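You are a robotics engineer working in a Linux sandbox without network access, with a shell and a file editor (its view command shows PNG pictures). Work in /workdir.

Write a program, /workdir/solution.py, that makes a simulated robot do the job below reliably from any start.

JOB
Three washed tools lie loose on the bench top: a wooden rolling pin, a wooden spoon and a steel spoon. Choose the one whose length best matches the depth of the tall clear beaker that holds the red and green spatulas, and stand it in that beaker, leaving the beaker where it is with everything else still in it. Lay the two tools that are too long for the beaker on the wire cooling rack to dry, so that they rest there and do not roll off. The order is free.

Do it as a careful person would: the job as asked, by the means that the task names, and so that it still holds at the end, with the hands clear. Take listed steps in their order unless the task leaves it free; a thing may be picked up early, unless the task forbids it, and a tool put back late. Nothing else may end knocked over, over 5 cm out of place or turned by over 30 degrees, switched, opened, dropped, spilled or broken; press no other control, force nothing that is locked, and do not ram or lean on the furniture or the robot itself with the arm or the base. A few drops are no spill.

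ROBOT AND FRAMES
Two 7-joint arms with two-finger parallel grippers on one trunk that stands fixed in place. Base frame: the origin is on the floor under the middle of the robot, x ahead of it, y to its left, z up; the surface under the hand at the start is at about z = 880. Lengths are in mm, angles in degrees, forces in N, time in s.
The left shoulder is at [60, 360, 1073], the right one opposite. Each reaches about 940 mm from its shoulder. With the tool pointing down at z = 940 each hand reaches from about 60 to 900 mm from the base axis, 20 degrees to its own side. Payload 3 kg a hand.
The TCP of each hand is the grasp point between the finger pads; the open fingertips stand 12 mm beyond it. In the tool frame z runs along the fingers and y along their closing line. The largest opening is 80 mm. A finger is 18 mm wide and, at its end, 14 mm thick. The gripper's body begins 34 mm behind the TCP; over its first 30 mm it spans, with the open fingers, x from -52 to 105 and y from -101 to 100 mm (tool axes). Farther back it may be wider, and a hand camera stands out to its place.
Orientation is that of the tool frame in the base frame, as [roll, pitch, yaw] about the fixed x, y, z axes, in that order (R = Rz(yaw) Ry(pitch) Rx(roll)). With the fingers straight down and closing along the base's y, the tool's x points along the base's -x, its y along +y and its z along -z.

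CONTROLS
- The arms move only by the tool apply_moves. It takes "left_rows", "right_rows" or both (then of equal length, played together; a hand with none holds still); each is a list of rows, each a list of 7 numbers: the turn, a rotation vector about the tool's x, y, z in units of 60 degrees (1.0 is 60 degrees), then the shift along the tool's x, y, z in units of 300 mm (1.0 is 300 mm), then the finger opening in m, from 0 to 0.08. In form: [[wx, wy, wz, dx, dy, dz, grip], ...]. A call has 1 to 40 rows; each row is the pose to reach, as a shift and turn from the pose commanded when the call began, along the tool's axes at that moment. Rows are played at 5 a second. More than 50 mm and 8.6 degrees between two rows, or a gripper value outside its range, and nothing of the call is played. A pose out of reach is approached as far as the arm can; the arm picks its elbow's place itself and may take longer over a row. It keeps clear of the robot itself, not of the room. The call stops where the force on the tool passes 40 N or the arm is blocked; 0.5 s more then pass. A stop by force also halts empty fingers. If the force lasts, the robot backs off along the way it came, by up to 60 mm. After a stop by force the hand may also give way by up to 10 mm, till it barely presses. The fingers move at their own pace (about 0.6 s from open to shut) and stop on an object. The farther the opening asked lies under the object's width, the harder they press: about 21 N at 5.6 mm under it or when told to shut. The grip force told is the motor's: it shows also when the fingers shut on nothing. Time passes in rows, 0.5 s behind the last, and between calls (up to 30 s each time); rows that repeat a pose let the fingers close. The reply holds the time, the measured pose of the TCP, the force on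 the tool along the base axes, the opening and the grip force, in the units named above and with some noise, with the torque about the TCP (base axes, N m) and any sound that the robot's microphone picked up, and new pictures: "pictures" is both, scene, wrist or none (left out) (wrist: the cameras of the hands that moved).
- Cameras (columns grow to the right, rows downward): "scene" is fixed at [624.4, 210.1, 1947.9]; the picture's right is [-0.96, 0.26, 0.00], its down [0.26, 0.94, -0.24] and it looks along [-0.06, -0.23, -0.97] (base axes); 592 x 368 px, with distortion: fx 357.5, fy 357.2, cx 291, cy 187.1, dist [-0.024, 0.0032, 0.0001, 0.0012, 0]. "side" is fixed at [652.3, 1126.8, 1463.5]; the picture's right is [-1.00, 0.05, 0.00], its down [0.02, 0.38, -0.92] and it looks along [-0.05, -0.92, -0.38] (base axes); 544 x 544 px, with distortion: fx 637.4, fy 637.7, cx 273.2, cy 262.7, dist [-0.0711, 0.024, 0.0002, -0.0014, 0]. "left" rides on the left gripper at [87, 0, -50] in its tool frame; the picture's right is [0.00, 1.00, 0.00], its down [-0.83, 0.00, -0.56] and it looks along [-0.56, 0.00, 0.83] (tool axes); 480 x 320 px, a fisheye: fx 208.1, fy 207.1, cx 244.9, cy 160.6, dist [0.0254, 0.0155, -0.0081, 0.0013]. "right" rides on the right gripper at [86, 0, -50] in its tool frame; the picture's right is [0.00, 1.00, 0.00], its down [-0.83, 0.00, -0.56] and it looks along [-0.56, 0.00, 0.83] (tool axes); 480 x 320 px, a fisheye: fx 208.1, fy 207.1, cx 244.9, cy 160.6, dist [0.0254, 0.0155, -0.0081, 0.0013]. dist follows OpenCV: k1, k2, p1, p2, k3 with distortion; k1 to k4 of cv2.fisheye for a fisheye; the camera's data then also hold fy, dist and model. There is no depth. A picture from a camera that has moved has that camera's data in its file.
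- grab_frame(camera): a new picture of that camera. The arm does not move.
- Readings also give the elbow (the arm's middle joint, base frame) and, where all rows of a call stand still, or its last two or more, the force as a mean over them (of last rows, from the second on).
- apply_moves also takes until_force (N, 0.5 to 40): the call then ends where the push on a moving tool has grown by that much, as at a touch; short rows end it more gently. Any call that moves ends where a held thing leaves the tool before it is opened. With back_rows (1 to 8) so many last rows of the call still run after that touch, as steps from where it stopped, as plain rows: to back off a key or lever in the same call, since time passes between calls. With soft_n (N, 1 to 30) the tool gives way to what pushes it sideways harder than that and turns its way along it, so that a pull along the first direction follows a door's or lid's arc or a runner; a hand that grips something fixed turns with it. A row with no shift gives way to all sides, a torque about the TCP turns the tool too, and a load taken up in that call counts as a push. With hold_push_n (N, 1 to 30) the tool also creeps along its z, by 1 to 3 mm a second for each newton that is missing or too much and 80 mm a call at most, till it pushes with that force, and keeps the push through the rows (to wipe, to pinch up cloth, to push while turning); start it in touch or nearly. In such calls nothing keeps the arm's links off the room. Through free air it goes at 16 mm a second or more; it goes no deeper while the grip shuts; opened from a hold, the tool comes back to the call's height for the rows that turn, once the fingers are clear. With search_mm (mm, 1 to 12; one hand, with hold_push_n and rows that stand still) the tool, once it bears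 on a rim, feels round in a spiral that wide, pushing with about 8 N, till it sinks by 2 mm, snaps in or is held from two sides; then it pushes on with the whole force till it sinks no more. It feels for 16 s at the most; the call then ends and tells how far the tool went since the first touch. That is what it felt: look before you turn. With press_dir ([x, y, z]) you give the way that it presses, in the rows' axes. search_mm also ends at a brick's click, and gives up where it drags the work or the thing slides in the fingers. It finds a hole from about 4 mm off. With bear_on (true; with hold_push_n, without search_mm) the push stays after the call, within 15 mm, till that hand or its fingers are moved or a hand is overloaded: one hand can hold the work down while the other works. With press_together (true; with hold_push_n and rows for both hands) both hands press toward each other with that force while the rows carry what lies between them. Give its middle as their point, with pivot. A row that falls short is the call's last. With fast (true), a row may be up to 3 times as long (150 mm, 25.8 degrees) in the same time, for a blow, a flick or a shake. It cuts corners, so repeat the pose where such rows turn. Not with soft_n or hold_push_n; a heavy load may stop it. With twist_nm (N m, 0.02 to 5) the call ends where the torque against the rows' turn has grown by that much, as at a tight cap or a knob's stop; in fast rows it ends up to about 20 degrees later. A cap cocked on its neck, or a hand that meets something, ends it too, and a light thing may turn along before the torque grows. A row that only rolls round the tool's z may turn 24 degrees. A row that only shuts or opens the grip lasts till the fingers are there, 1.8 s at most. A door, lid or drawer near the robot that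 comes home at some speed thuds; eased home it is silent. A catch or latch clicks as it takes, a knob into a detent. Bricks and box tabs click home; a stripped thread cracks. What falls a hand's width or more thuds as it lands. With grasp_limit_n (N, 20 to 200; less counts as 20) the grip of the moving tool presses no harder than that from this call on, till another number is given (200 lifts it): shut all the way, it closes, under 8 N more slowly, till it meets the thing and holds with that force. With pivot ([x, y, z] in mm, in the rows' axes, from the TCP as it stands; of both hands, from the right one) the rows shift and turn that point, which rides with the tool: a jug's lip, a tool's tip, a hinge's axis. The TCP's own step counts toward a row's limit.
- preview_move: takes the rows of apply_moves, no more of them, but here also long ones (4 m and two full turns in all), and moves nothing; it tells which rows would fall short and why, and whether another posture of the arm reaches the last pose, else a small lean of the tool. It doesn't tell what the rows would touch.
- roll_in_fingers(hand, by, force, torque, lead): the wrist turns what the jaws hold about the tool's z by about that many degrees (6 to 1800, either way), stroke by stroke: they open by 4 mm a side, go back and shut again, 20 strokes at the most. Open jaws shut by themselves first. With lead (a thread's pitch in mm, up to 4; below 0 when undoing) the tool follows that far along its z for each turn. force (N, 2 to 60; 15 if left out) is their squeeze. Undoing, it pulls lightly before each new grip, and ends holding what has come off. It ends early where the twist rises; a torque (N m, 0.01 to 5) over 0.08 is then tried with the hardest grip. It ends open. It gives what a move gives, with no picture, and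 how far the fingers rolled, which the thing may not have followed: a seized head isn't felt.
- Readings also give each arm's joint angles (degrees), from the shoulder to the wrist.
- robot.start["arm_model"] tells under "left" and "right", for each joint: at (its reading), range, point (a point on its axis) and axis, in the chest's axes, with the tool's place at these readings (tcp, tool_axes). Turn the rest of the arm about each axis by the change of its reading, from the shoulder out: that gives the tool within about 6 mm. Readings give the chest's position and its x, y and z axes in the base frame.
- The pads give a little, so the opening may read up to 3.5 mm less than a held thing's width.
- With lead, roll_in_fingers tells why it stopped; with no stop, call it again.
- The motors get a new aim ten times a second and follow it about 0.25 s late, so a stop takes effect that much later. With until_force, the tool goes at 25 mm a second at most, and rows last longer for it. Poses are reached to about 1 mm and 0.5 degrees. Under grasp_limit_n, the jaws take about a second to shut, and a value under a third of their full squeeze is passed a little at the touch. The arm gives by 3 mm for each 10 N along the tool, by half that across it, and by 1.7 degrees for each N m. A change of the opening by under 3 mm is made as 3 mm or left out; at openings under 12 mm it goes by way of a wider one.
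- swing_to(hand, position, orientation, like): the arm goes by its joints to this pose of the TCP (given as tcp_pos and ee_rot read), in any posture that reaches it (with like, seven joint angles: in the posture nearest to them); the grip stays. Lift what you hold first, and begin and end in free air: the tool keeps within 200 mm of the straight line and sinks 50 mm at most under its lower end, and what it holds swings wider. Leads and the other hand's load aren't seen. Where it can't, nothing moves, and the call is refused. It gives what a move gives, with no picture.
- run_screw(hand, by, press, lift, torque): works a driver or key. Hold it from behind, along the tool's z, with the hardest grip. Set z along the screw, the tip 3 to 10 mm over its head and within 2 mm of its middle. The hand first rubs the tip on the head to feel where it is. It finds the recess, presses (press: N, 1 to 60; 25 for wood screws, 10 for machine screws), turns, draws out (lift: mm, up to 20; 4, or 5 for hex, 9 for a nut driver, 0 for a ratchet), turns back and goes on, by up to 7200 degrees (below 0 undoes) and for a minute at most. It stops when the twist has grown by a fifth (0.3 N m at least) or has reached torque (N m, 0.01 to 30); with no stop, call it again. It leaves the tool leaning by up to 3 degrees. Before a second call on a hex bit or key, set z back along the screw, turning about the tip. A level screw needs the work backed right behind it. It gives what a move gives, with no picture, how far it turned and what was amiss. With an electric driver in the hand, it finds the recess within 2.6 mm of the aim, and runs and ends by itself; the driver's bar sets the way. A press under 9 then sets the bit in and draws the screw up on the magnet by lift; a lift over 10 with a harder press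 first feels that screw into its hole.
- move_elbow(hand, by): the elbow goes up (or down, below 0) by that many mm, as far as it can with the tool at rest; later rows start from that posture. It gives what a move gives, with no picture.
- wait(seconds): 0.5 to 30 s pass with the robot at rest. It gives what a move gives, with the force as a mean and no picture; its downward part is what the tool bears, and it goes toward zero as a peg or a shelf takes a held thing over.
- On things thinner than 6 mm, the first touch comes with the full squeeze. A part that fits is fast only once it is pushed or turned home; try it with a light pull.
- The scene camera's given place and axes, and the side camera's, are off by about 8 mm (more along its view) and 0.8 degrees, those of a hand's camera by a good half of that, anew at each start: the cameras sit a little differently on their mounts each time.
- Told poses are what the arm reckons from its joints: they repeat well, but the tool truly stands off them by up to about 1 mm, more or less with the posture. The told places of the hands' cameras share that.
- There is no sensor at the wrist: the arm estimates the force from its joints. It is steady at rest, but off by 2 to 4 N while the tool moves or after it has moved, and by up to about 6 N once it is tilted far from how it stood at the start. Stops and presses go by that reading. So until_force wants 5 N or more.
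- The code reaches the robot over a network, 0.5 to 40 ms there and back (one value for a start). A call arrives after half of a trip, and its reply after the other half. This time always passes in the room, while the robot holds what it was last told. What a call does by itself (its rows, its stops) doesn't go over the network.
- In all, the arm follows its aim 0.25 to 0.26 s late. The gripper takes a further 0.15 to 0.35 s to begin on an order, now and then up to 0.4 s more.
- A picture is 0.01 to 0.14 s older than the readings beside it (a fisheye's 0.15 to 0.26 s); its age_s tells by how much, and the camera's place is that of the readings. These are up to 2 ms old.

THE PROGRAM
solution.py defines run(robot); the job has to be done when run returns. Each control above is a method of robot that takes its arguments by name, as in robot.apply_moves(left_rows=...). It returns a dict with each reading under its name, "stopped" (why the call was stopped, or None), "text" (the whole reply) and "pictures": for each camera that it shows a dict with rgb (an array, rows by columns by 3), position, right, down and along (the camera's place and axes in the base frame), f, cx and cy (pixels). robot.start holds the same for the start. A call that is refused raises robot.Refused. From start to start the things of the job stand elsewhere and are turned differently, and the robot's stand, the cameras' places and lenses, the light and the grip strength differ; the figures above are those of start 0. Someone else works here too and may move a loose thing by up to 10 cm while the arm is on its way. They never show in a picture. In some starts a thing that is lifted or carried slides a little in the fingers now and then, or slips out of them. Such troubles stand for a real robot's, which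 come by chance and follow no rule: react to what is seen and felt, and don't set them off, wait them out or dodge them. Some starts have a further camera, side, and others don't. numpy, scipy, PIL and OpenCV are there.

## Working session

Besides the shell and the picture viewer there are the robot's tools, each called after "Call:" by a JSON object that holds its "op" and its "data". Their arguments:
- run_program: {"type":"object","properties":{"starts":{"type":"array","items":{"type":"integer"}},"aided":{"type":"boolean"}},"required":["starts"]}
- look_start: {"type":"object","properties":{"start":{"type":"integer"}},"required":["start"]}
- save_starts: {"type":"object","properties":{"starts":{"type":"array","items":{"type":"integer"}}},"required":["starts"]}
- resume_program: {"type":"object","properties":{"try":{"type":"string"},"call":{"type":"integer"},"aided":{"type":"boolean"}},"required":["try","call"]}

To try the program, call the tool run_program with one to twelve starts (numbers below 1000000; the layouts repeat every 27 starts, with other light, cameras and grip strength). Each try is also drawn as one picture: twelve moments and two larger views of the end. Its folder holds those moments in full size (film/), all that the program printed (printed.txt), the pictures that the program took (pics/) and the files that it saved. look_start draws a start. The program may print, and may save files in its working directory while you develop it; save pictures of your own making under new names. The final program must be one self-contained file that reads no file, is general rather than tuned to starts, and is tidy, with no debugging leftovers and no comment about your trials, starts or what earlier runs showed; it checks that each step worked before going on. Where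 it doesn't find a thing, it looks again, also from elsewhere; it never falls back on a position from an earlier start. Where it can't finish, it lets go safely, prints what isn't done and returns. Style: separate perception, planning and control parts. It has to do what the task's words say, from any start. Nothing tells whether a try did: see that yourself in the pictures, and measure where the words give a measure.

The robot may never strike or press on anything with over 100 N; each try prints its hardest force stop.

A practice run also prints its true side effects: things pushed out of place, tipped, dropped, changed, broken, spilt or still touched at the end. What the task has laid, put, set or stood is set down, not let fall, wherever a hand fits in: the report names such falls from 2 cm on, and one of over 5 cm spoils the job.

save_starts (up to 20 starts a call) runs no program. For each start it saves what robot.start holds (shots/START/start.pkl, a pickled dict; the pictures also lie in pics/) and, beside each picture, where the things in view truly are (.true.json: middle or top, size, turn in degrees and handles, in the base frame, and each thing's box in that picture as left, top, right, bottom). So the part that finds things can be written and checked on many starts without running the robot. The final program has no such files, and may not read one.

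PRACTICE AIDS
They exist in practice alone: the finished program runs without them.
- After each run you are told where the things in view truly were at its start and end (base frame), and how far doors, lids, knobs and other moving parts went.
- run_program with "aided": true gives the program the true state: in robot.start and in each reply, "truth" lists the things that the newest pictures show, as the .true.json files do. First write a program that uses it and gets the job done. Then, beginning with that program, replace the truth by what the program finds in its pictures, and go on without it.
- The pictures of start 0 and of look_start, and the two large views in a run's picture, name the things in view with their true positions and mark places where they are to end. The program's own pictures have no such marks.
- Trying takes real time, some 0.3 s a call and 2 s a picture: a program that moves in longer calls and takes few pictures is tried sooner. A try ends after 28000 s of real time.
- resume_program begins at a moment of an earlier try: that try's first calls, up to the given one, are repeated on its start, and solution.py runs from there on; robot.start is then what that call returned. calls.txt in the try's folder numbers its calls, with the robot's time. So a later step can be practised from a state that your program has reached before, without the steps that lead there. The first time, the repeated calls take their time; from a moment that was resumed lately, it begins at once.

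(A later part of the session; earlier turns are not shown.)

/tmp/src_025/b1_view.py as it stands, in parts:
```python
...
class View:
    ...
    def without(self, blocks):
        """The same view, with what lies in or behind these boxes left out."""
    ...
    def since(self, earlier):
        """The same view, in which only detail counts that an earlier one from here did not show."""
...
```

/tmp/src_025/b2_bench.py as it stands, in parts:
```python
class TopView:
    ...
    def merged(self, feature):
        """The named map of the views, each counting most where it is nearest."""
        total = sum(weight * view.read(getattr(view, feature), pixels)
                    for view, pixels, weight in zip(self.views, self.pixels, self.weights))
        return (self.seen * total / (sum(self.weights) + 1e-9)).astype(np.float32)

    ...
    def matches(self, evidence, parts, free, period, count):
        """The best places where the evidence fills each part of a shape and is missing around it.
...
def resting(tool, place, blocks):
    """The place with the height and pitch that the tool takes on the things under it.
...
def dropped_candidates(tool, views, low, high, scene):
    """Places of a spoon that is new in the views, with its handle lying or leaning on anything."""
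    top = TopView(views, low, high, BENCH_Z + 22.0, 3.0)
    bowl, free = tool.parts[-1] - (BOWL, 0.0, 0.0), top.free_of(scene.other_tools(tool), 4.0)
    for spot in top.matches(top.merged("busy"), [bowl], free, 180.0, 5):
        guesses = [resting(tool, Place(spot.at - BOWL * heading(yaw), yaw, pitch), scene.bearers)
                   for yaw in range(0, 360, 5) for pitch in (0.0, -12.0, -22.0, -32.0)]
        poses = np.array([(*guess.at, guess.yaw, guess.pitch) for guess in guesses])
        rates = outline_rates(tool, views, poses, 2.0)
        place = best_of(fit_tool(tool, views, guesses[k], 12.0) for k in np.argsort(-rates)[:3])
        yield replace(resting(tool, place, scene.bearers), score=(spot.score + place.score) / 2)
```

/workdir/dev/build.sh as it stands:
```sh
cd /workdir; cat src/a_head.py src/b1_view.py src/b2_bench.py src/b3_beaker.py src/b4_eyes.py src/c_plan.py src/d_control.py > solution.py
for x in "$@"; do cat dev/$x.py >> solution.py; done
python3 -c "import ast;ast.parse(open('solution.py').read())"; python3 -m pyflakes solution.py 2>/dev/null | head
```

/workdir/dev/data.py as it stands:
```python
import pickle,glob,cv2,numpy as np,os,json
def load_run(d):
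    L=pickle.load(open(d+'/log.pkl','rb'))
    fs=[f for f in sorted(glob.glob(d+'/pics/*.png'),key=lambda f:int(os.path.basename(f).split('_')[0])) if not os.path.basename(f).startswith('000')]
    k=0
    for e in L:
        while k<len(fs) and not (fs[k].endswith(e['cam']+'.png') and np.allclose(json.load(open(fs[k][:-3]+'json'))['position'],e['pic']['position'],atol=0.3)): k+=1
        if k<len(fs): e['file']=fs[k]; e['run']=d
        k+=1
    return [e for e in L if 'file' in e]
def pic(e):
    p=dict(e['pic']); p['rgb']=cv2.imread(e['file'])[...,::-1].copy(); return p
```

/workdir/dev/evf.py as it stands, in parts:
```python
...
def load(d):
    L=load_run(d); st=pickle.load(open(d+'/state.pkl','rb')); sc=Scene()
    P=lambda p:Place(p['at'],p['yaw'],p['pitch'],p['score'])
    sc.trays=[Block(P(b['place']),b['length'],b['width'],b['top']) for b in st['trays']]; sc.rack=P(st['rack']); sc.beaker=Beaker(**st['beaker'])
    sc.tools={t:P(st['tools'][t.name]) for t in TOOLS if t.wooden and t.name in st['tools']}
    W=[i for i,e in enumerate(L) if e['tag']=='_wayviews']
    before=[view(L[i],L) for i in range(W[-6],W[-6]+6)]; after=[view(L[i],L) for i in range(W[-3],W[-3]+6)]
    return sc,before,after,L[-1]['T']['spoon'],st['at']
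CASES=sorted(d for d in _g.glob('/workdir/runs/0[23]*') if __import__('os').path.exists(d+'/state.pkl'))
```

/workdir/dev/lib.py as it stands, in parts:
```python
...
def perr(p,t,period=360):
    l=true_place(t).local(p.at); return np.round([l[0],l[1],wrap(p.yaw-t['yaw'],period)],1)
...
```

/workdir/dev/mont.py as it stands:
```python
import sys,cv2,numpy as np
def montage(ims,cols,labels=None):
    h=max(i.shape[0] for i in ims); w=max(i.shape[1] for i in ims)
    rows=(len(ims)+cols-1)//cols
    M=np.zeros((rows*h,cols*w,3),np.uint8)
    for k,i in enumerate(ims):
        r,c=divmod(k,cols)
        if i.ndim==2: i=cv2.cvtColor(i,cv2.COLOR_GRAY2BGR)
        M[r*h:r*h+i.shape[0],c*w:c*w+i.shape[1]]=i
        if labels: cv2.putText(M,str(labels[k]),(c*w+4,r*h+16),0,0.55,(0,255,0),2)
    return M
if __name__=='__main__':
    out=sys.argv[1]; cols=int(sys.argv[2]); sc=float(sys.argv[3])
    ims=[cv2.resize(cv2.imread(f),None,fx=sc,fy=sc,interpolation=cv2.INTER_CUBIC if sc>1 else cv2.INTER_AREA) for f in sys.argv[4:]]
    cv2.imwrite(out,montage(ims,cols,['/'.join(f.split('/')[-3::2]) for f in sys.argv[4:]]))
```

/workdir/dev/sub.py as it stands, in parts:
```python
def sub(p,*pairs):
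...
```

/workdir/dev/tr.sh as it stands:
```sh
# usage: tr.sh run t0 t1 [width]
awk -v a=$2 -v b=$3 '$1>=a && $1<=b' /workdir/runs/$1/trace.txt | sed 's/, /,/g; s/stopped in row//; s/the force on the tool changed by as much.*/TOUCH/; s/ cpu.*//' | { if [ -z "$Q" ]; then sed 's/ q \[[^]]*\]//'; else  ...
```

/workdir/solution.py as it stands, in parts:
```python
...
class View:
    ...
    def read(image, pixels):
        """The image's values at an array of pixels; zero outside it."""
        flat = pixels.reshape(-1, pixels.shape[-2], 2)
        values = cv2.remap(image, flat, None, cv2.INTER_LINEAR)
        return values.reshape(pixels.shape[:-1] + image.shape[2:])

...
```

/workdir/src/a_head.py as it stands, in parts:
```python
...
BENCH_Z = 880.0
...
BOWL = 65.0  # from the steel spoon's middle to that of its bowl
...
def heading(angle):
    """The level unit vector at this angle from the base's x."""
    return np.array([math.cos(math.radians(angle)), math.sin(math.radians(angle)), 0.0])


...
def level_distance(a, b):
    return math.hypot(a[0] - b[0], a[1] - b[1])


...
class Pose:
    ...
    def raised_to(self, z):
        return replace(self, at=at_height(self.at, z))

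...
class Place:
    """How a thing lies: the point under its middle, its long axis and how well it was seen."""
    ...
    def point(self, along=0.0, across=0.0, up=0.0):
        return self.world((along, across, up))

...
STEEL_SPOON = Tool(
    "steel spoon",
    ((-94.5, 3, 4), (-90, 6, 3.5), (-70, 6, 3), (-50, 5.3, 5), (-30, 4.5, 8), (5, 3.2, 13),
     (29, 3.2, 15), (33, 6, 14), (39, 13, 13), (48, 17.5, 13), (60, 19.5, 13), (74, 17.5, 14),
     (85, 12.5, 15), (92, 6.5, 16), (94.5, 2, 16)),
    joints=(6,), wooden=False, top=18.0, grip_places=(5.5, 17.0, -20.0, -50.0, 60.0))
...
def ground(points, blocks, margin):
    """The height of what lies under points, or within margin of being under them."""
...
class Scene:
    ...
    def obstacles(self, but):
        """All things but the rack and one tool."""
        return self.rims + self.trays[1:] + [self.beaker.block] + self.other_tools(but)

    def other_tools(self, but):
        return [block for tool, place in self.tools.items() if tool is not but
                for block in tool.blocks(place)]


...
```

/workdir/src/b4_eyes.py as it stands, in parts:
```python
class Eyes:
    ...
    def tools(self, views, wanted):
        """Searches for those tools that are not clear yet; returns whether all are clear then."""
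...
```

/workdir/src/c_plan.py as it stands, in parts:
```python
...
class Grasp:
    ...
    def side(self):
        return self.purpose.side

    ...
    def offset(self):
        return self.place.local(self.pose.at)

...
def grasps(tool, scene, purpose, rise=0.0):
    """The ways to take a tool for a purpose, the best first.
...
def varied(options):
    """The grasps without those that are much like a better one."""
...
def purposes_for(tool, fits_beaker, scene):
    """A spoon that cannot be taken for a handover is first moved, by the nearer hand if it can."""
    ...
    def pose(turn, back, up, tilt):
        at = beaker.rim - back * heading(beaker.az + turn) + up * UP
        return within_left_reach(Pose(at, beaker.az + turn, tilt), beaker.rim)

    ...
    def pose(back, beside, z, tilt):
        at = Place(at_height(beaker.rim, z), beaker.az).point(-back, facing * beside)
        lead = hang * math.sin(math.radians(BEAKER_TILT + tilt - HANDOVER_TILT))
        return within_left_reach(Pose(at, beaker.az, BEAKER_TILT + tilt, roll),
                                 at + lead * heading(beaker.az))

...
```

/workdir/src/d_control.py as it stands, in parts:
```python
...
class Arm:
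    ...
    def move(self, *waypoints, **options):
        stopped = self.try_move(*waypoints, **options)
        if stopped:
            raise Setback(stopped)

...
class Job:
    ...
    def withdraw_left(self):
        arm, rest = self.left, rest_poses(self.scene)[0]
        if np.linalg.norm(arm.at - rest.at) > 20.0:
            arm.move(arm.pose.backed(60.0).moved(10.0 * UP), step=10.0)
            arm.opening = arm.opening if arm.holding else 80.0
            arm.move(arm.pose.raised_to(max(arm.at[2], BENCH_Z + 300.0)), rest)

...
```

```bash
cd /workdir && grep -n DROP runs/031_start20/trace.txt; sh dev/tr.sh 031_start20 75 700 150 | grep -v ' L ' | grep -v 'M go_home\|M look_along\|M overlook\|E rack' | awk '$2=="X"{x++; if(x>2) next} $2!="X"{x=0} {print}' | head -120; for d in runs/031_*; do echo $d $(grep -o 'E [a-z_]* .*cpu [0-9.]*' $d/trace.txt | awk '{s[$2]+=$NF} END{for(k in s) printf "%s %.0f ",k,s[k]}') pics $(grep -c ' L ' $d/trace.txt); done
```

```text
66:92.1 DROP [794, 292, 1245]
75.5 M hand_over l [520,36,1161] 0 52 0 e [0,0,0] F [-1,0,1] w 43.9 
77.6 G l 0.0 w 2.7
79.3 G r 30.0 w 30.1
80.8 M hand_over r [520,-14,1080] 90 90 0 e [0,0,0] F [1,0,-2] w 30.1 
82.2 M hand_over r [520,-84,1140] 90 90 0 e [-1,0,0] F [1,-2,-2] w 30.1 
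88.2 M _lower l [793,291,1246] 52 67 0 e [0,1,0] F [0,0,0] w 2.7 
90.4 G l 20.0 w 19.6
92.1 G l 44.0 w 43.6
92.1 DROP [794,292,1245]
94.2 M withdraw_left l [759,248,1279] 52 67 0 e [1,0,0] F [1,1,0] w 43.6 
97.5 M withdraw_left l [560,476,1270] 0 10 0 e [0,-1,0] F [1,0,0] w 79.6 
101.8 M withdraw_right r [450,-114,1220] 0 -10 0 e [0,-1,1] F [0,-1,-1] w 30.1 
103.8 M look_into_beaker l [768,384,1218] 29 42 0 e [-1,0,0] F [0,1,0] w 79.6 
105.1 M look_into_beaker l [791,374,1105] 38 55 0 e [1,0,0] F [0,1,1] w 79.6 
105.1 E newcomer False 0.25
106.8 M look_into_beaker l [772,424,1100] 13 57 0 e [0,0,0] F [0,0,1] w 79.6 
106.8 E newcomer False 0.10
108.6 M look_into_beaker l [768,384,1218] 29 42 0 e [-1,0,0] F [0,0,2] w 79.6 
112.8 S l [561,476,1270] [-2,-14,-11,108,-1,77,-12] w 79.6
123.7 S r [335,-24,1260] [27,-21,18,111,9,92,43] w 80.0
126.5 E tools False rol [595,-244,880] yaw 2 p 0 s 0.82 err [0.2,1.9,-0.4] | woo [294,-41,880] yaw 236 p 0 s 0.83 err [-1.6,2.6,-0.3] | ste [805,243,8
141.8 E tools False rol [595,-244,880] yaw 2 p 0 s 0.82 err [0.2,1.9,-0.4] | woo [294,-41,880] yaw 236 p 0 s 0.83 err [-1.6,2.6,-0.3] | ste [805,243,8
150.6 E tools False rol [595,-244,880] yaw 2 p 0 s 0.82 err [0.2,1.9,-0.4] | woo [294,-41,880] yaw 236 p 0 s 0.83 err [-1.6,2.6,-0.3] | ste [805,243,8
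161.3 E tools False rol [595,-244,880] yaw 2 p 0 s 0.82 err [0.2,1.9,-0.4] | woo [294,-41,880] yaw 236 p 0 s 0.83 err [-1.6,2.6,-0.3] | ste [805,243,8
174.5 E tools False rol [595,-244,880] yaw 2 p 0 s 0.82 err [0.2,1.9,-0.4] | woo [294,-41,880] yaw 236 p 0 s 0.83 err [-1.6,2.6,-0.3] | ste [805,243,8
187.6 E tools False rol [595,-244,880] yaw 2 p 0 s 0.82 err [0.2,1.9,-0.4] | woo [294,-41,880] yaw 236 p 0 s 0.83 err [-1.6,2.6,-0.3] | ste [799,235,8
187.6 E tools False rol [595,-244,880] yaw 2 p 0 s 0.82 err [0.2,1.9,-0.4] | woo [294,-41,880] yaw 236 p 0 s 0.83 err [-1.6,2.6,-0.3] | ste [799,235,8
187.6 E dropped [786,248,897] yaw 16 p -13 s 0.45 err [-20.0,9.1,1.1] T [[808.0,244.0,890.0],15.0,177]
220.1 M withdraw_right r [450,-114,1220] 0 -10 0 e [-1,0,1] F [0,0,-1] w 80.0 
220.1 X reachable_grasp l [771,242,916] 16 -13 15
220.1 X reachable_grasp l [799,250,919] 16 -23 8
221.7 M withdraw_right r [450,-114,1220] 0 -10 0 e [1,0,0] F [-1,0,0] w 80.0 
234.1 E tools False rol [596,-243,880] yaw 1 p 0 s 0.82 err [-0.7,1.0,-0.6] | woo [294,-40,880] yaw 235 p 0 s 0.81 err [-1.9,1.8,-0.5]
249.9 E tools False rol [596,-243,880] yaw 1 p 0 s 0.82 err [-0.7,1.0,-0.6] | woo [294,-40,880] yaw 235 p 0 s 0.81 err [-1.9,1.8,-0.5]
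258.7 E tools False rol [596,-243,880] yaw 1 p 0 s 0.82 err [-0.7,1.0,-0.6] | woo [294,-40,880] yaw 235 p 0 s 0.81 err [-1.9,1.8,-0.5]
268.2 E tools False rol [596,-243,880] yaw 1 p 0 s 0.82 err [-0.7,1.0,-0.6] | woo [294,-40,880] yaw 235 p 0 s 0.81 err [-1.9,1.8,-0.5]
280.4 E tools False rol [596,-243,880] yaw 1 p 0 s 0.82 err [-0.7,1.0,-0.6] | woo [294,-40,880] yaw 235 p 0 s 0.81 err [-1.9,1.8,-0.5]
293.3 E tools False rol [596,-243,880] yaw 1 p 0 s 0.82 err [-0.7,1.0,-0.6] | woo [294,-40,880] yaw 235 p 0 s 0.81 err [-1.9,1.8,-0.5]
293.3 E tools False rol [596,-243,880] yaw 1 p 0 s 0.82 err [-0.7,1.0,-0.6] | woo [294,-40,880] yaw 235 p 0 s 0.81 err [-1.9,1.8,-0.5]
293.3 E dropped [795,248,889] yaw 18 p -7 s 0.37 err [-11.4,7.0,2.9] T [[808.0,244.0,890.0],15.0,177]
326.0 M withdraw_right r [450,-114,1220] 0 -10 0 e [0,0,0] F [0,-1,0] w 80.0 
329.2 M inspect l [778,239,1027] 18 -12 0 e [0,-1,0] F [-1,0,-1] w 37.5 
329.2 E track ste moved 10.1 [799,241,896] yaw 15 p -12 s 0.72 err [-9.2,-0.3,0.1]
330.6 M withdraw_right r [450,-114,1220] 0 -10 0 e [0,0,0] F [0,-1,1] w 80.0 
332.5 M aim l [804,230,953] 15 8 15 e [0,0,0] F [-1,-1,1] w 34.5 
332.5 E track ste moved 3.3 [787,236,890] yaw 14 p -7 s 0.60 err [-22.2,-2.3,-1.2]
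333.6 M pick l [804,230,946] 14 8 15 e [-1,1,0] F [0,-1,0] w 34.5 
335.6 M pick l [806,238,919] 14 8 15 e [0,0,0] F [-1,-2,1] w 34.5 
337.1 M pick l [806,239,913] 14 8 15 e [0,0,0] F [-1,-1,1] w 34.5 
339.0 G l 0.0 w 0.0
340.7 G l 35.4 w 34.9
342.9 M withdraw_left l [801,222,980] 14 8 15 e [0,0,0] F [0,0,-1] w 34.9 
344.6 M withdraw_left l [560,476,1270] 0 10 0 e [240,-253,-110] F [1,-1,0] w 79.8 the left hand fell short
345.6 M withdraw_right r [450,-114,1220] 0 -10 0 e [0,0,0] F [0,0,1] w 80.0 
360.2 E tools False rol [596,-243,880] yaw 2 p 0 s 0.82 err [-1.0,1.5,-0.4] | woo [293,-41,880] yaw 236 p 0 s 0.81 err [-1.3,1.9,-0.4]
376.2 E tools False rol [596,-243,880] yaw 2 p 0 s 0.82 err [-1.0,1.5,-0.4] | woo [293,-41,880] yaw 236 p 0 s 0.81 err [-1.3,1.9,-0.4]
385.5 E tools False rol [596,-243,880] yaw 2 p 0 s 0.82 err [-1.0,1.5,-0.4] | woo [293,-41,880] yaw 236 p 0 s 0.81 err [-1.3,1.9,-0.4]
396.5 E tools False rol [596,-243,880] yaw 2 p 0 s 0.82 err [-1.0,1.5,-0.4] | woo [293,-41,880] yaw 236 p 0 s 0.81 err [-1.3,1.9,-0.4]
409.3 E tools False rol [596,-243,880] yaw 2 p 0 s 0.82 err [-1.0,1.5,-0.4] | woo [293,-41,880] yaw 236 p 0 s 0.81 err [-1.3,1.9,-0.4]
422.6 E tools False rol [596,-243,880] yaw 2 p 0 s 0.82 err [-1.0,1.5,-0.4] | woo [293,-41,880] yaw 236 p 0 s 0.81 err [-1.3,1.9,-0.4]
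422.6 E tools False rol [596,-243,880] yaw 2 p 0 s 0.82 err [-1.0,1.5,-0.4] | woo [293,-41,880] yaw 236 p 0 s 0.81 err [-1.3,1.9,-0.4]
422.6 E dropped [785,240,897] yaw 22 p 11 s 0.37 err [-23.7,2.3,7.5] T [[808.0,244.0,890.0],15.0,177]
422.6 X reachable_grasp r [796,245,922] 202 -1 0
455.7 M withdraw_right r [450,-114,1220] 0 -10 0 e [0,0,0] F [0,0,0] w 80.0 
458.6 M inspect l [786,241,1038] 22 -12 0 e [0,0,-1] F [0,0,0] w 35.2 
458.6 E track ste moved 10.1 [788,238,880] yaw 16 p 0 s 0.55 err [-20.6,-0.7,0.7]
459.9 M withdraw_right r [450,-114,1220] 0 -10 0 e [0,0,0] F [0,0,0] w 80.0 
461.7 M aim l [788,224,952] 16 10 15 e [0,0,1] F [0,0,-1] w 35.2 
461.7 E track ste moved 5.1 [792,237,880] yaw 12 p 0 s 0.42 err [-17.0,-2.3,-2.7]
463.9 M aim l [782,204,1019] 16 10 15 e [0,-1,0] F [0,0,0] w 35.2 
465.8 M withdraw_right r [450,-114,1220] 0 -10 0 e [0,1,-1] F [0,-1,0] w 80.0 
465.8 X inspect l [851,250,1018] 12 -12 0
465.8 X inspect l [851,250,1018] 12 0 0
467.1 M inspect l [834,230,1018] 12 10 8 e [0,0,-1] F [0,-1,0] w 68.2 
467.1 E track ste moved 5.0 [797,242,880] yaw 14 p 0 s 0.69 err [-11.0,1.1,-1.4]
468.4 M withdraw_right r [450,-114,1220] 0 -10 0 e [0,-1,0] F [0,-1,0] w 80.0 
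469.8 M aim l [847,260,942] 14 10 -8 e [1,0,0] F [1,0,0] w 68.2 
469.8 E track ste moved 2.3 [797,242,880] yaw 16 p 0 s 0.54 err [-11.5,0.7,0.5]
470.9 M pick l [848,261,935] 16 10 -8 e [-1,0,-1] F [0,0,0] w 68.2 
472.9 M pick l [854,258,907] 16 10 -8 e [0,0,0] F [0,1,1] w 68.2 
474.6 M pick l [855,258,901] 16 10 -8 e [0,-1,1] F [0,1,-1] w 68.2 
476.6 G l 0.0 w 0.0
478.9 G l 68.0 w 67.5
481.0 M withdraw_left l [843,263,970] 16 10 -8 e [0,0,-5] F [1,0,0] w 67.5 
485.5 M withdraw_left l [560,476,1270] 0 10 0 e [0,2,-1] F [0,0,-1] w 79.5 
486.4 M withdraw_right r [450,-114,1220] 0 -10 0 e [0,0,0] F [0,-2,2] w 80.0 
495.7 S l [560,475,1270] [-2,-14,-10,108,-1,77,-12] w 79.5
498.3 S r [335,-24,1260] [26,-21,18,111,9,92,44] w 80.0
500.9 E tools False rol [594,-243,880] yaw 2 p 0 s 0.82 err [0.9,1.3,-0.4] | woo [293,-41,880] yaw 236 p 0 s 0.81 err [-1.5,1.7,-0.4]
516.3 E tools False rol [594,-243,880] yaw 2 p 0 s 0.82 err [0.9,1.3,-0.4] | woo [293,-41,880] yaw 236 p 0 s 0.81 err [-1.5,1.7,-0.4]
525.0 E tools False rol [594,-243,880] yaw 2 p 0 s 0.82 err [0.9,1.3,-0.4] | woo [293,-41,880] yaw 236 p 0 s 0.81 err [-1.5,1.7,-0.4]
535.4 E tools False rol [594,-243,880] yaw 2 p 0 s 0.82 err [0.9,1.3,-0.4] | woo [293,-41,880] yaw 236 p 0 s 0.81 err [-1.5,1.7,-0.4] | ste [819,244,8
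548.5 E tools False rol [594,-243,880] yaw 2 p 0 s 0.82 err [0.9,1.3,-0.4] | woo [293,-41,880] yaw 236 p 0 s 0.81 err [-1.5,1.7,-0.4] | ste [819,244,8
561.6 E tools False rol [594,-243,880] yaw 2 p 0 s 0.82 err [0.9,1.3,-0.4] | woo [293,-41,880] yaw 236 p 0 s 0.81 err [-1.5,1.7,-0.4] | ste [819,244,8
561.6 E tools False rol [594,-243,880] yaw 2 p 0 s 0.82 err [0.9,1.3,-0.4] | woo [293,-41,880] yaw 236 p 0 s 0.81 err [-1.5,1.7,-0.4] | ste [819,244,8
561.6 E dropped [792,243,890] yaw 20 p -7 s 0.39 err [-17.7,7.3,2.8] T [[811.0,241.0,890.0],17.0,177]
594.4 M withdraw_right r [450,-114,1220] 0 -10 0 e [0,0,0] F [0,1,0] w 80.0 
594.4 X reachable_grasp l [777,234,912] 20 -7 15
597.7 M inspect l [775,234,1027] 20 -12 0 e [1,-1,2] F [0,1,0] w 37.0 
597.7 E track ste moved 10.3 [803,238,893] yaw 17 p -9 s 0.72 err [-8.4,-0.1,0.3]
599.0 M withdraw_right r [450,-114,1220] 0 -10 0 e [0,0,0] F [-1,0,1] w 80.0 
599.0 X reachable_grasp l [861,257,895] 17 1 0
599.0 X reachable_grasp l [787,232,912] 17 -9 15
601.1 M aim l [859,263,942] 17 1 -8 e [0,1,1] F [-1,-1,-1] w 68.1 
601.1 E track ste moved 2.7 [800,239,898] yaw 16 p -13 s 0.66 err [-11.0,1.5,-0.8]
602.3 M pick l [860,262,934] 16 1 -8 e [0,-1,-1] F [0,0,0] w 68.1 
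604.2 M pick l [862,259,906] 16 1 -8 e [1,0,0] F [0,0,1] w 68.1 
606.0 M pick l [862,258,900] 16 1 -8 e [0,0,0] F [0,-1,1] w 68.1 
608.1 G l 0.0 w 0.0
611.0 G l 68.0 w 68.4
613.2 M withdraw_left l [859,266,970] 16 1 -8 e [0,0,-8] F [0,0,0] w 68.4 
614.1 M withdraw_left l [560,476,1270] 0 10 0 e [297,-209,-243] F [0,-1,-1] w 80.0 the left hand fell short
615.0 M withdraw_right r [450,-114,1220] 0 -10 0 e [0,-1,0] F [0,0,2] w 80.0 
runs/031_start0 dropped 31 spot_beaker 0 tools 120 measure_beaker 0 trays 0 upright 0 newcomer 1 beaker_in_place 0 rack 62 track 2 pics 61
runs/031_start1 dropped 47 spot_beaker 0 tools 199 measure_beaker 0 trays 0 upright 0 newcomer 0 beaker_in_place 0 rack 106 track 6 pics 88
runs/031_start114 dropped 45 spot_beaker 0 tools 201 measure_beaker 0 trays 0 upright 0 newcomer 1 beaker_in_place 0 rack 100 track 8 pics 114
runs/031_start2 spot_beaker 0 tools 91 measure_beaker 0 trays 0 upright 1 newcomer 1 beaker_in_place 0 rack 25 track 8 pics 85
runs/031_start20 dropped 53 spot_beaker 0 tools 179 measure_beaker 0 trays 0 upright 0 newcomer 0 beaker_in_place 0 rack 102 track 3 pics 71
runs/031_start23 dropped 45 spot_beaker 0 tools 152 measure_beaker 0 trays 0 upright 0 newcomer 1 beaker_in_place 0 rack 84 track 3 pics 68
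runs/031_start3 spot_beaker 0 tools 223 measure_beaker 0 trays 0 upright 0 newcomer 1 beaker_in_place 0 rack 97 track 7 pics 138
runs/031_start5 spot_beaker 0 tools 81 measure_beaker 0 trays 0 upright 0 newcomer 1 beaker_in_place 0 rack 29 track 2 pics 66
```

```bash
cd /workdir && cat dev/evf.py dev/lib.py; cat /tmp/e1.py; sh dev/tr.sh 031_start114 100 460 170 | grep -v ' L ' | grep -v 'M go_home\|M look_along\|M overlook\|E rack\|E tools\|M look_into\|M withdraw_right\|M hand_over' | awk '$2=="X"{x++; if(x>2) next} $2!="X"{x=0} {print}' | head -60
```

```text
import sys; sys.path.insert(0,'/workdir/dev')
from lib import *
import glob as _g
def load(d):
    L=load_run(d); st=pickle.load(open(d+'/state.pkl','rb')); sc=Scene()
    P=lambda p:Place(p['at'],p['yaw'],p['pitch'],p['score'])
    sc.trays=[Block(P(b['place']),b['length'],b['width'],b['top']) for b in st['trays']]; sc.rack=P(st['rack']); sc.beaker=Beaker(**st['beaker'])
    sc.tools={t:P(st['tools'][t.name]) for t in TOOLS if t.wooden and t.name in st['tools']}
    W=[i for i,e in enumerate(L) if e['tag']=='_wayviews']
    before=[view(L[i],L) for i in range(W[-6],W[-6]+6)]; after=[view(L[i],L) for i in range(W[-3],W[-3]+6)]
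    return sc,before,after,L[-1]['T']['spoon'],st['at']
CASES=sorted(d for d in _g.glob('/workdir/runs/0[23]*') if __import__('os').path.exists(d+'/state.pkl'))
import glob as _g,sys as _s,pickle,time
_s.path.insert(0,'/workdir/dev')
for _f in sorted(_g.glob('/workdir/src/[abc]*.py')): exec(compile(open(_f).read(),_f,'exec'))
from data import load_run,pic
from mont import montage
def start_view(st,side):
    R=Rotation.from_euler('xyz',st[side+'_ee_rot'],degrees=True).as_matrix()
    return View(st['pictures'][side],(np.array(st[side+'_tcp_pos']),R,st[side+'_width']))
def raw_view(e): return View(pic(e),(e['at'],e['axes'],e['width']) if e['at'] is not None else None)
NAMES={'rolling pin':ROLLING_PIN,'wooden spoon':WOODEN_SPOON,'spoon':STEEL_SPOON}
KEY={v:k for k,v in NAMES.items()}
def true_place(t): return Place(np.array([*t.get('centre',t.get('top'))[:2],t.get('foot_top_z',[880])[0]]),t['yaw'])
def perr(p,t,period=360):
    l=true_place(t).local(p.at); return np.round([l[0],l[1],wrap(p.yaw-t['yaw'],period)],1)
_M={}
def mounts(L):
    d=L[0]['run']
    if d not in _M:
        _M[d]={}
        for side in('left','right'):
            E=[e for e in L if e['cam']==side and e['width']>79][:2]
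            _M[d][side]=mount_error(raw_view(E[0]))
    return _M[d]
def view(e,L):
    v=raw_view(e)
    if e['at'] is not None: v.position=v.position+e['axes']@(e['mount'] if 'mount' in e else mounts(L)[e['cam']])
    return v
def surveys(L):
    I=[i for i,e in enumerate(L) if e['tag']=='survey' and e['cam']=='scene']
    return [L[i-3:i+1] for i in I]
def draw_top(top,places):
    im=np.dstack([sum(w*v.read(v.rgb,p)[...,c] for v,p,w in zip(top.views,top.pixels,top.weights))/(sum(top.weights)+1e-9) for c in(2,1,0)]).astype(np.uint8).copy()
    for P,col in places:
        cv2.polylines(im,[((np.array(P)[:,:2]-top.low)/top.step)[:,::-1].round().astype(np.int32)],True,col,1)
    return im
def box(p,l,w): return [p.point(a*l/2,b*w/2) for a,b in((1,1),(-1,1),(-1,-1),(1,-1))]
def outl(t,p): return [p.point(a,h) for a,h,_ in t.profile]+[p.point(a,-h) for a,h,_ in t.profile[::-1]]
RUNS=sorted(_g.glob('/workdir/runs/008*')+_g.glob('/workdir/runs/009_start[125]')+_g.glob('/workdir/runs/010*'))
def new_surveys(L):
    out=[]
    for e in L:
        if e['tag']!='survey': continue
        if e['cam']=='left': out.append([])
        out[-1].append(e)
    return out
def true_scene(T,V=None):
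    sc=Scene(); t=T['large baking tray']; p=Place(np.array([*t['centre'][:2],880.]),t['yaw'])
    p=Place(p.point(0,230),p.yaw); sc.trays=[Block(p,654,911,906),Block(p,654-80,911-80,955)]
    sc.rack=Place(np.array([*T['rack']['top'][:2],880.0]),T['rack']['yaw']); return sc
import sys; sys.path.insert(0,'/workdir/dev')
from evf import *
from multiprocessing import Pool
def one(d):
    sc,B,A,t,at=load(d); out=d[-11:]+' T %s %s %s '%(np.round(np.array(t['centre'])-(0,sc.left_edge,0)).astype(int).tolist(),t['yaw'],t['tilt'])
    for name,I in(('far',(3,4,5)),('near',(0,1,2)),('all',range(6))):
        o=sc.other_tools(STEEL_SPOON); t0=time.process_time()
        V=[A[i].since(B[i]).without(o) for i in I]; e=sc.left_edge
        C=sorted(dropped_candidates(STEEL_SPOON,V,(300.,e-520),(1000.,e+260),sc),key=lambda p:-p.score)
        p=C[0]; far=[c.score for c in C if level_distance(c.at,p.at)>40]
        out+='| %s %.2f/%.2f %s '%(name,p.score,max(far,default=0),np.round(perr(p,t)).astype(int).tolist())
    return out
with Pool(2) as p:
    for o in p.imap(one,CASES): print(o,flush=True)
110.6 M inspect r [591,-205,1014] 71 -12 0 e [0,1,0] F [0,0,1] w 35.8 
110.6 E track ste moved 0.3 [594,-198,880] yaw 251 p 0 s 0.56 err [4.0,1.2,-1.8]
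112.2 M aim r [592,-203,936] 71 0 0 e [0,-1,0] F [0,3,1] w 35.8 
112.2 E track ste moved 2.9 [593,-197,880] yaw 252 p 0 s 0.62 err [3.5,-0.4,-0.5]
113.2 M pick r [591,-203,928] 72 0 0 e [0,1,0] F [-1,1,3] w 35.8 
115.2 M pick r [591,-203,900] 72 0 0 e [0,0,1] F [-1,3,2] w 35.8 
116.7 M pick r [591,-203,894] 72 0 0 e [-1,0,0] F [-1,1,2] w 35.8 
118.6 G r 0.0 w 5.4
120.7 M stand_in_beaker l [772,175,1218] 32 42 0 e [0,0,-1] F [-1,-1,2] w 79.9 
120.7 E beaker_in_place True [889.7,249.9,1052.7] r 54.2 az 32.5 s 0.62 err [-0.3,-3.1]
122.8 M withdraw_left l [738,153,1272] 32 42 0 e [0,0,2] F [-3,-1,1] w 79.9 
125.3 M withdraw_left l [560,273,1270] 0 10 0 e [0,0,0] F [-1,0,0] w 79.9 
131.5 S r [520,-177,1080] [-7,2,4,138,87,92,-140] w 5.4
136.8 E upright top [0.0,7.8,102.7] tip [0.0,3.6,-86.3] facing -1 s 0.69
141.0 G l 0.0 w 2.5
142.5 G r 30.0 w 30.4
150.7 M _lower l [771,64,1213] 52 68 0 e [0,0,1] F [-5,-1,0] w 2.5 
152.4 G l 20.0 w 19.4
154.2 G l 44.0 w 43.6
154.2 DROP [771,64,1214]
156.3 M withdraw_left l [737,20,1246] 52 68 0 e [0,0,0] F [-4,-2,1] w 43.6 
159.4 M withdraw_left l [560,273,1270] 0 10 0 e [-1,0,1] F [-2,-1,0] w 79.6 
167.3 E newcomer False 0.12
169.8 E newcomer False 0.19
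175.9 S l [560,273,1270] [16,-15,-5,108,-3,77,12] w 79.6
186.4 S r [335,-228,1260] [6,-43,12,128,9,98,15] w 79.9
249.4 E dropped [701,54,903] yaw 50 p 4 s 0.45 err [-6.1,6.7,4.4] T [[710.0,54.0,903.0],46.0,11]
281.9 X reachable_grasp l [704,58,915] 50 4 15
284.8 M inspect l [704,57,1034] 50 -12 0 e [0,-1,1] F [0,-3,0] w 35.3 
284.8 E track ste moved 11.3 [707,48,902] yaw 48 p 4 s 0.39 err [-6.7,-1.9,1.7]
287.6 M aim l [707,39,958] 48 14 8 e [0,0,1] F [-2,-1,0] w 35.3 
287.6 E track ste moved inf [707,48,902] yaw 48 p 4 s 0.39 err [-6.7,-1.9,1.7]
288.9 M aim l [703,21,1025] 48 14 8 e [0,0,-1] F [0,-2,0] w 35.3 
291.6 M inspect l [710,51,1033] 48 -12 0 e [0,1,0] F [-2,-2,0] w 35.3 
291.6 E track ste moved 7.8 [705,43,891] yaw 42 p -8 s 0.36 err [-12.0,-4.0,-4.2]
294.4 M aim l [660,3,954] 42 12 0 e [-1,-1,0] F [0,1,0] w 39.2 
294.4 E track ste moved 6.7 [704,46,919] yaw 46 p -11 s 0.34 err [-9.6,-1.4,-0.2]
295.5 M pick l [666,7,946] 46 12 0 e [0,1,0] F [-1,-2,-1] w 39.2 
297.4 M pick l [670,11,919] 46 12 0 e [0,0,0] F [-2,-2,0] w 39.2 
299.1 M pick l [671,12,913] 46 12 0 e [0,0,0] F [-3,-1,-1] w 39.2 
300.8 G l 0.0 w 10.4
302.8 M follow l [671,12,984] 46 20 0 e [0,-1,-43] F [-3,-3,-1] w 0.0  3 (left hand): the held thing left the tool; the commanded pose is now the measured one
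304.9 M withdraw_left l [660,0,1008] 46 15 0 e [0,0,0] F [-1,0,0] w 0.0 
308.4 M withdraw_left l [560,273,1270] 0 10 0 e [0,0,0] F [-2,-1,0] w 79.9 
381.3 E dropped [699,54,897] yaw 56 p -1 s 0.43 err [-4.3,4.4,7.0] T [[705.0,54.0,903.0],49.0,11]
416.5 M inspect l [702,57,1036] 56 -12 0 e [0,1,-1] F [-1,-3,0] w 35.8 
416.5 E track ste moved 13.3 [704,49,903] yaw 49 p 4 s 0.32 err [-4.5,-2.4,0.5]
419.5 M aim l [704,41,957] 49 14 8 e [0,-1,0] F [0,-2,-2] w 35.8 
419.5 E track ste moved inf [704,49,903] yaw 49 p 4 s 0.32 err [-4.5,-2.4,0.5]
420.8 M aim l [700,22,1024] 49 14 8 e [-1,0,-1] F [-2,-2,0] w 35.8 
423.8 M inspect l [707,52,1032] 49 -12 0 e [0,0,2] F [-3,0,-1] w 35.8 
423.8 E track ste moved 0.3 [703,48,902] yaw 49 p 4 s 0.32 err [-6.2,-2.5,0.2]
425.2 X reachable_grasp l [706,51,915] 49 4 15
425.2 X reachable_grasp l [706,51,918] -131 -14 -8
426.9 M aim l [668,7,954] 49 4 0 e [0,-1,0] F [-2,-2,-2] w 39.8 
426.9 E track ste moved inf [703,48,902] yaw 49 p 4 s 0.32 err [-6.2,-2.5,0.2]
428.1 M aim l [665,4,1024] 49 4 0 e [0,0,-1] F [-3,-2,-1] w 39.8 
429.4 X reachable_grasp l [706,51,915] 49 4 15
429.4 X reachable_grasp l [706,51,918] -131 -14 -8
430.9 M inspect l [670,9,1032] 49 -12 0 e [0,0,0] F [-2,-1,0] w 39.8 
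```

```bash
cd /workdir && cp -r src /tmp/src_031 && python3 - <<'E'
import sys; sys.path.insert(0,'dev')
from sub import sub
sub('src/b2_bench.py',
(("    for spot in top.matches(top.merged(\"busy\"), [bowl]","        poses = np.array([(*guess.at"),
"""    props = scene.bearers + scene.obstacles(but=tool)
    for spot in top.matches(top.merged("busy"), [bowl], free, 180.0, 5):
        guesses = []
        for yaw in range(0, 360, 5):
            level = Place(spot.at - BOWL * heading(yaw), yaw)
            propped = ground([level.point(along) for along in (-85, -45, -5)], props, 0.0).max()
            guesses += [resting(tool, replace(level, pitch=pitch), scene.bearers)
                        for pitch in ((0.0, -12.0, -22.0, -32.0) if propped > BENCH_Z else (0.0,))]
"""))
sub('src/d_control.py',
("            arm.move(arm.pose.raised_to(max(arm.at[2], BENCH_Z + 300.0)), rest)",
"""            x, y, z = arm.at
            high = np.array([min(x, 720.0), y, max(z, BENCH_Z + 300.0)])
            arm.move(replace(arm.pose, at=high), rest)"""))
E
cat > /tmp/e1.py <<'E'
import sys; sys.path.insert(0,'/workdir/dev')
from evf import *
from multiprocessing import Pool
def one(d):
    sc,B,A,t,at=load(d); out=d[-11:]+' T %s %s %s '%(np.round(np.array(t['centre'])-(0,sc.left_edge,0)).astype(int).tolist(),t['yaw'],t['tilt'])
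    o=sc.other_tools(STEEL_SPOON)
    V=[A[i].since(B[i]).without(o) for i in range(6)]; e=sc.left_edge
    C=sorted(dropped_candidates(STEEL_SPOON,V,(300.,e-520),(1000.,e+260),sc),key=lambda p:-p.score)
    p=C[0]; far=[c.score for c in C if level_distance(c.at,p.at)>40]
    out+='| %.2f/%.2f %s z %.0f p %.0f '%(p.score,max(far,default=0),np.round(perr(p,t)).astype(int).tolist(),p.at[2],p.pitch)
    sc.tools[STEEL_SPOON]=p
    for pu in purposes_for(STEEL_SPOON,True,sc):
        G=varied(g for g in grasps(STEEL_SPOON,sc,pu) if g.room>0)
        out+=' %s%s:%d'%(pu.side[0],'H' if pu.layings_of is None else '',len(G))+('(%.0f t%.0f r%.0f)'%(G[0].offset[0],G[0].pose.tilt,G[0].pose.roll) if G else '')
    return out
with Pool(2) as p:
    for o in p.imap(one,CASES): print(o,flush=True)
E
time python3 /tmp/e1.py; awk 'length>100' src/*.py
```

```text
029_start10 T [796, 73, 903] 30.0 16 | 0.49/0.19 [-10, 1, 1] z 901 p -7  rH:0 l:0 r:0
029_start13 T [631, 25, 906] -62.0 15 | 0.49/0.26 [-2, -1, 0] z 899 p -12  rH:0 r:5(59 t2 r-15) l:5(62 t-22 r8)
029_start14 T [686, 37, 893] 5.0 40 | 0.38/0.21 [4, 1, -3] z 880 p 0  rH:0 l:0 r:0
029_start20 T [710, 76, 935] -6.0 38 | 0.39/0.25 [-5, -1, -1] z 925 p -35  rH:0 l:0 r:0
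/029_start3 T [650, 42, 892] -3.0 23 | 0.33/0.25 [-4, -6, -5] z 897 p 11  rH:0 l:0 r:0
029_start30 T [686, 42, 893] 5.0 40 | 0.36/0.20 [-1, 1, -3] z 880 p 0  rH:0 l:0 r:0
029_start33 T [799, 160, 903] -40.0 12 | 0.41/0.24 [-2, -3, -6] z 897 p -4  rH:0 l:0 r:0
029_start34 T [705, 72, 935] -21.0 38 | 0.32/0.19 [-2, -30, 23] z 880 p 0  rH:0 l:0 r:0
/029_start6 T [515, -80, 889] -13.0 0 | 0.52/0.22 [0, -2, 0] z 880 p 0  rH:4(6 t0 r0) r:30(6 t0 r0) l:15(6 t0 r0)
/029_start7 T [579, -34, 889] -4.0 14 | 0.47/0.19 [-1, -2, 1] z 880 p 0  rH:0 r:2(6 t0 r15) l:1(6 t0 r15)
/030_start1 T [704, -11, 902] 42.0 11 | 0.44/0.00 [-15, 7, 3] z 901 p 4  rH:0 r:18(6 t4 r15) l:10(6 t4 r15)
030_start10 T [571, -83, 889] 27.0 0 | 0.59/0.26 [-2, 1, -1] z 880 p 0  rH:4(6 t0 r0) r:27(6 t0 r0) l:15(6 t0 r0)
030_start13 T [652, -66, 889] 35.0 0 | 0.46/0.23 [2, 3, -1] z 880 p 0  rH:0 r:27(-20 t0 r0) l:15(-20 t0 r0)
030_start14 T [678, -110, 889] 50.0 17 | 0.47/0.21 [3, 7, -1] z 880 p 0  rH:0 r:15(5 t0 r0) l:28(5 t0 r0)
030_start20 T [705, -4, 902] 34.0 10 | 0.42/0.29 [-12, 1, 9] z 897 p 11  rH:0 l:5(17 t11 r15) r:12(2 t-31 r-8)
/030_start3 T [628, -67, 889] 30.0 14 | 0.52/0.25 [-2, 1, 0] z 880 p 0  rH:4(5 t-10 r0) r:27(5 t10 r0) l:15(5 t10 r0)
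030_start33 T [746, -6, 903] 55.0 11 | 0.40/0.00 [-15, 9, 9] z 891 p -8  rH:0 l:7(-50 t-8 r0) r:5(-52 t2 r0)
030_start34 T [615, -86, 889] 27.0 17 | 0.50/0.27 [-1, -1, -1] z 880 p 0  rH:4(5 t0 r0) r:30(5 t0 r0) l:15(5 t0 r0)
/030_start6 T [634, -14, 889] -6.0 7 | 0.39/0.19 [6, 0, -1] z 880 p 0  rH:0 r:0 l:0
/030_start7 T [591, -93, 889] 15.0 4 | 0.54/0.28 [-2, 2, -2] z 880 p 0  rH:4(6 t0 r0) r:30(6 t0 r0) l:15(6 t0 r0)
/030_start8 T [741, 15, 902] 18.0 11 | 0.40/0.21 [-3, 4, 5] z 898 p -12  rH:0 l:3(-51 t8 r15) r:5(-51 t8 r15)
/030_start9 T [605, -75, 890] 20.0 177 | 0.55/0.00 [-2, 2, 6] z 880 p 0  rH:4(5 t0 r0) r:27(5 t0 r0) l:15(5 t0 r0)
real	2m22.780s
user	4m35.608s
sys	0m0.953s
```

```bash
cd /workdir && cat src/b3_beaker.py; sh dev/build.sh; python3 - <<'E'
import ast,re,collections
s=open('solution.py').read(); t=ast.parse(s)
defs=[]
for n in ast.walk(t):
    if isinstance(n,(ast.FunctionDef,ast.ClassDef)): defs.append(n.name)
    if isinstance(n,ast.Name) and isinstance(n.ctx,ast.Store) and n.id.isupper(): defs.append(n.id)
    if isinstance(n,ast.Attribute) and isinstance(n.ctx,ast.Store): defs.append(n.attr)
    if isinstance(n,(ast.Import,ast.ImportFrom)): defs+= [a.asname or a.name for a in n.names]
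print([d for d in set(defs) if len(re.findall(r'\b%s\b'%d,s))<2])
for f in ast.walk(t):
    if isinstance(f,ast.FunctionDef):
        used={n.id for n in ast.walk(f) if isinstance(n,ast.Name) and isinstance(n.ctx,ast.Load)}
        st={n.id for n in ast.walk(f) if isinstance(n,ast.Name) and isinstance(n.ctx,ast.Store)}|{a.arg for a in f.args.args}
        u=st-used-{'_','self'}
        if u: print(f.name,u)
print(len(s.splitlines()))
E
```

```text
def beaker_guess(views, low, high, blocks):
    """Searches a patch for a ring of light with a red and a green handle rising from it."""
    rim_z, radius = BENCH_Z + BEAKER_HEIGHT, BEAKER_RADIUS
    top = TopView(views, low, high, rim_z - RIM_BAND / 2, 3.0)
    above = [TopView(views, low, high, rim_z + rise, top.step) for rise in (15, 35, 55, 70)]
    red, green = (np.mean([layer.merged(colour) for layer in above], axis=0)
                  for colour in ("red", "green"))
    glints = top.merged("glints")

    def beside(image, angle, distance):
        shift = -distance * heading(angle)[:2] / top.step
        return np.roll(image, shift.round().astype(int), axis=(0, 1))

    angles = np.arange(0.0, 360.0, 7.5)
    ring = np.mean([beside(glints, angle, radius) - 0.7 * beside(glints, angle, radius + 10)
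                    for angle in angles], axis=0).clip(0.0) * top.free_of(blocks, 30.0)
    red, green = (cv2.dilate(colour, np.ones((3, 3))) for colour in (red, green))
    rates = np.array([ring * beside(red, angle + 90, radius) * beside(green, angle - 90, radius)
                      for angle in angles]) ** (1 / 3)
    turn, row, column = np.unravel_index(np.argmax(rates), rates.shape)
    rim, az = at_height(top.points[row, column], rim_z), wrap(angles[turn], 180.0)
    tips = tuple(rim + radius * heading(angles[turn] + side) + 80.0 * UP for side in (90, -90))
    return Beaker(rim, radius, az, tips, rates.max())


def fit_rim(views, guess, free):
    """The middle and radius of the rim; its height and radius may vary by free."""
    circle = np.array([heading(angle) for angle in range(0, 360, 5)])

    def score(trials):
        points = trials[:, None, :3] + trials[:, None, 3:] * circle - RIM_BAND / 2 * UP
        return np.mean([view.sample(view.glints, points).mean(axis=1) for view in views], axis=0)

    fit, rate = best_fit(score, (*guess.rim, guess.radius), (10.0, 10.0, free, free / 4), 400)
    return fit[:3], fit[3], rate


def fit_handle(views, colour, rim, radius, tip):
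    """The tip of a spatula's handle that leans on the rim, and how well it was seen."""
    shares = np.linspace(0.15, 1.25, 23)[:, None]
    signs = np.where(shares[:, 0] < 1.0, 1.0, -1.0)

    def ends(trials):
        angles = np.radians(trials[:, :1] + trials[:, 1:2] * (0.0, 1.0))
        reach = radius - 6.0 + trials[:, 2:3] * (0.0, 1.0)
        return rim + np.stack([reach * np.cos(angles), reach * np.sin(angles),
                               trials[:, 3:4] * (0.0, 1.0)], axis=-1)

    def score(trials):
        line = ends(trials)
        points = line[:, :1] + shares * (line[:, 1:] - line[:, :1])
        return np.mean([view.sample(getattr(view, colour), points) @ signs for view in views],
                       axis=0) / (signs > 0).sum()

    fit, rate = best_fit(score, (bearing(tip - rim), 0.0, 10.0, 80.0), (25.0, 8.0, 10.0, 20.0))
    return ends(fit[None])[0, 1], rate


def fit_beaker(views, guess, free):
    rim, radius, rate = fit_rim(views, guess, free)
    (red, red_rate), (green, green_rate) = (
        fit_handle(views, colour, rim, radius, tip)
        for colour, tip in zip(("red", "green"), guess.handle_tips))
    az = wrap(bearing(red - green) - 90.0, 180.0)
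    return Beaker(rim, radius, az, (red, green), min(rate, red_rate, green_rate))


def fit_upright(view, tool, frame, along, end_shown):
    """A spoon that hangs bowl down from some fingers, seen edge-on.

    The frame stands at the fingers, with its z down the spoon and its y across the picture;
    along is where they are thought to hold it. With end_shown the handle rises free above them.
    """
    end = -tool.length / 2
    places = np.arange(end - 15.0, 0.0, 2.0) if end_shown else np.arange(along + 16.0, 28.0, 2.0)
    weights = np.where(places < end, -1.0, 1.0) / (places >= end).sum()
    _, across, down = frame.axes.T

    def line(trials, places, facing):
        slide, aside, slope = trials.T[..., None]
        arch = tool.section(places)[1] - tool.section(along)[1]
        return (frame.at + (aside + facing * arch + slope * (places - along))[..., None] * across
                + (places - along + slide)[..., None] * down)

    fits = []
    for facing in (-1, 1):
        spread = (16.0, 9.0, 0.2) if end_shown else (0.0, 2.0, 0.2)
        fit, rate = best_fit(lambda t: view.sample(view.dark_lines, line(t, places, facing))
                             @ weights, np.zeros(3), spread, 1200)
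        fits.append(Upright(*line(fit[None], np.array([end, -end]), facing)[0], facing, rate))
    return best_of(fits)


def newcomer_rate(before, after, beaker):
    """How clearly a new upright line shows in the beaker, in pictures from one pose."""
    across = heading(bearing(beaker.rim - after.position) + 90)
    ends = np.array(list(itertools.product(np.arange(-50.0, 51.0, 1.5), repeat=2)))
    shares = np.linspace(0.0, 1.0, 30)
    aside = ends[:, :1] + shares * (ends[:, 1:] - ends[:, :1])
    points = beaker.rim + aside[..., None] * across + (110.0 * shares - 100.0)[:, None] * UP
    return float(after.sample(after.changes(before), points).mean(axis=1).max())
[]
2046
```

```bash
cd /workdir && sh dev/build.sh && cp solution.py /tmp/solution_032.py && cp -r src /tmp/src_032 && tail -5 solution.py
```

```text
def run(robot):
    job = Job(robot)
    job.run()
    for tool in job.waiting():
        print(f"Not done: the {tool.name} is not known to be in its place.")
```

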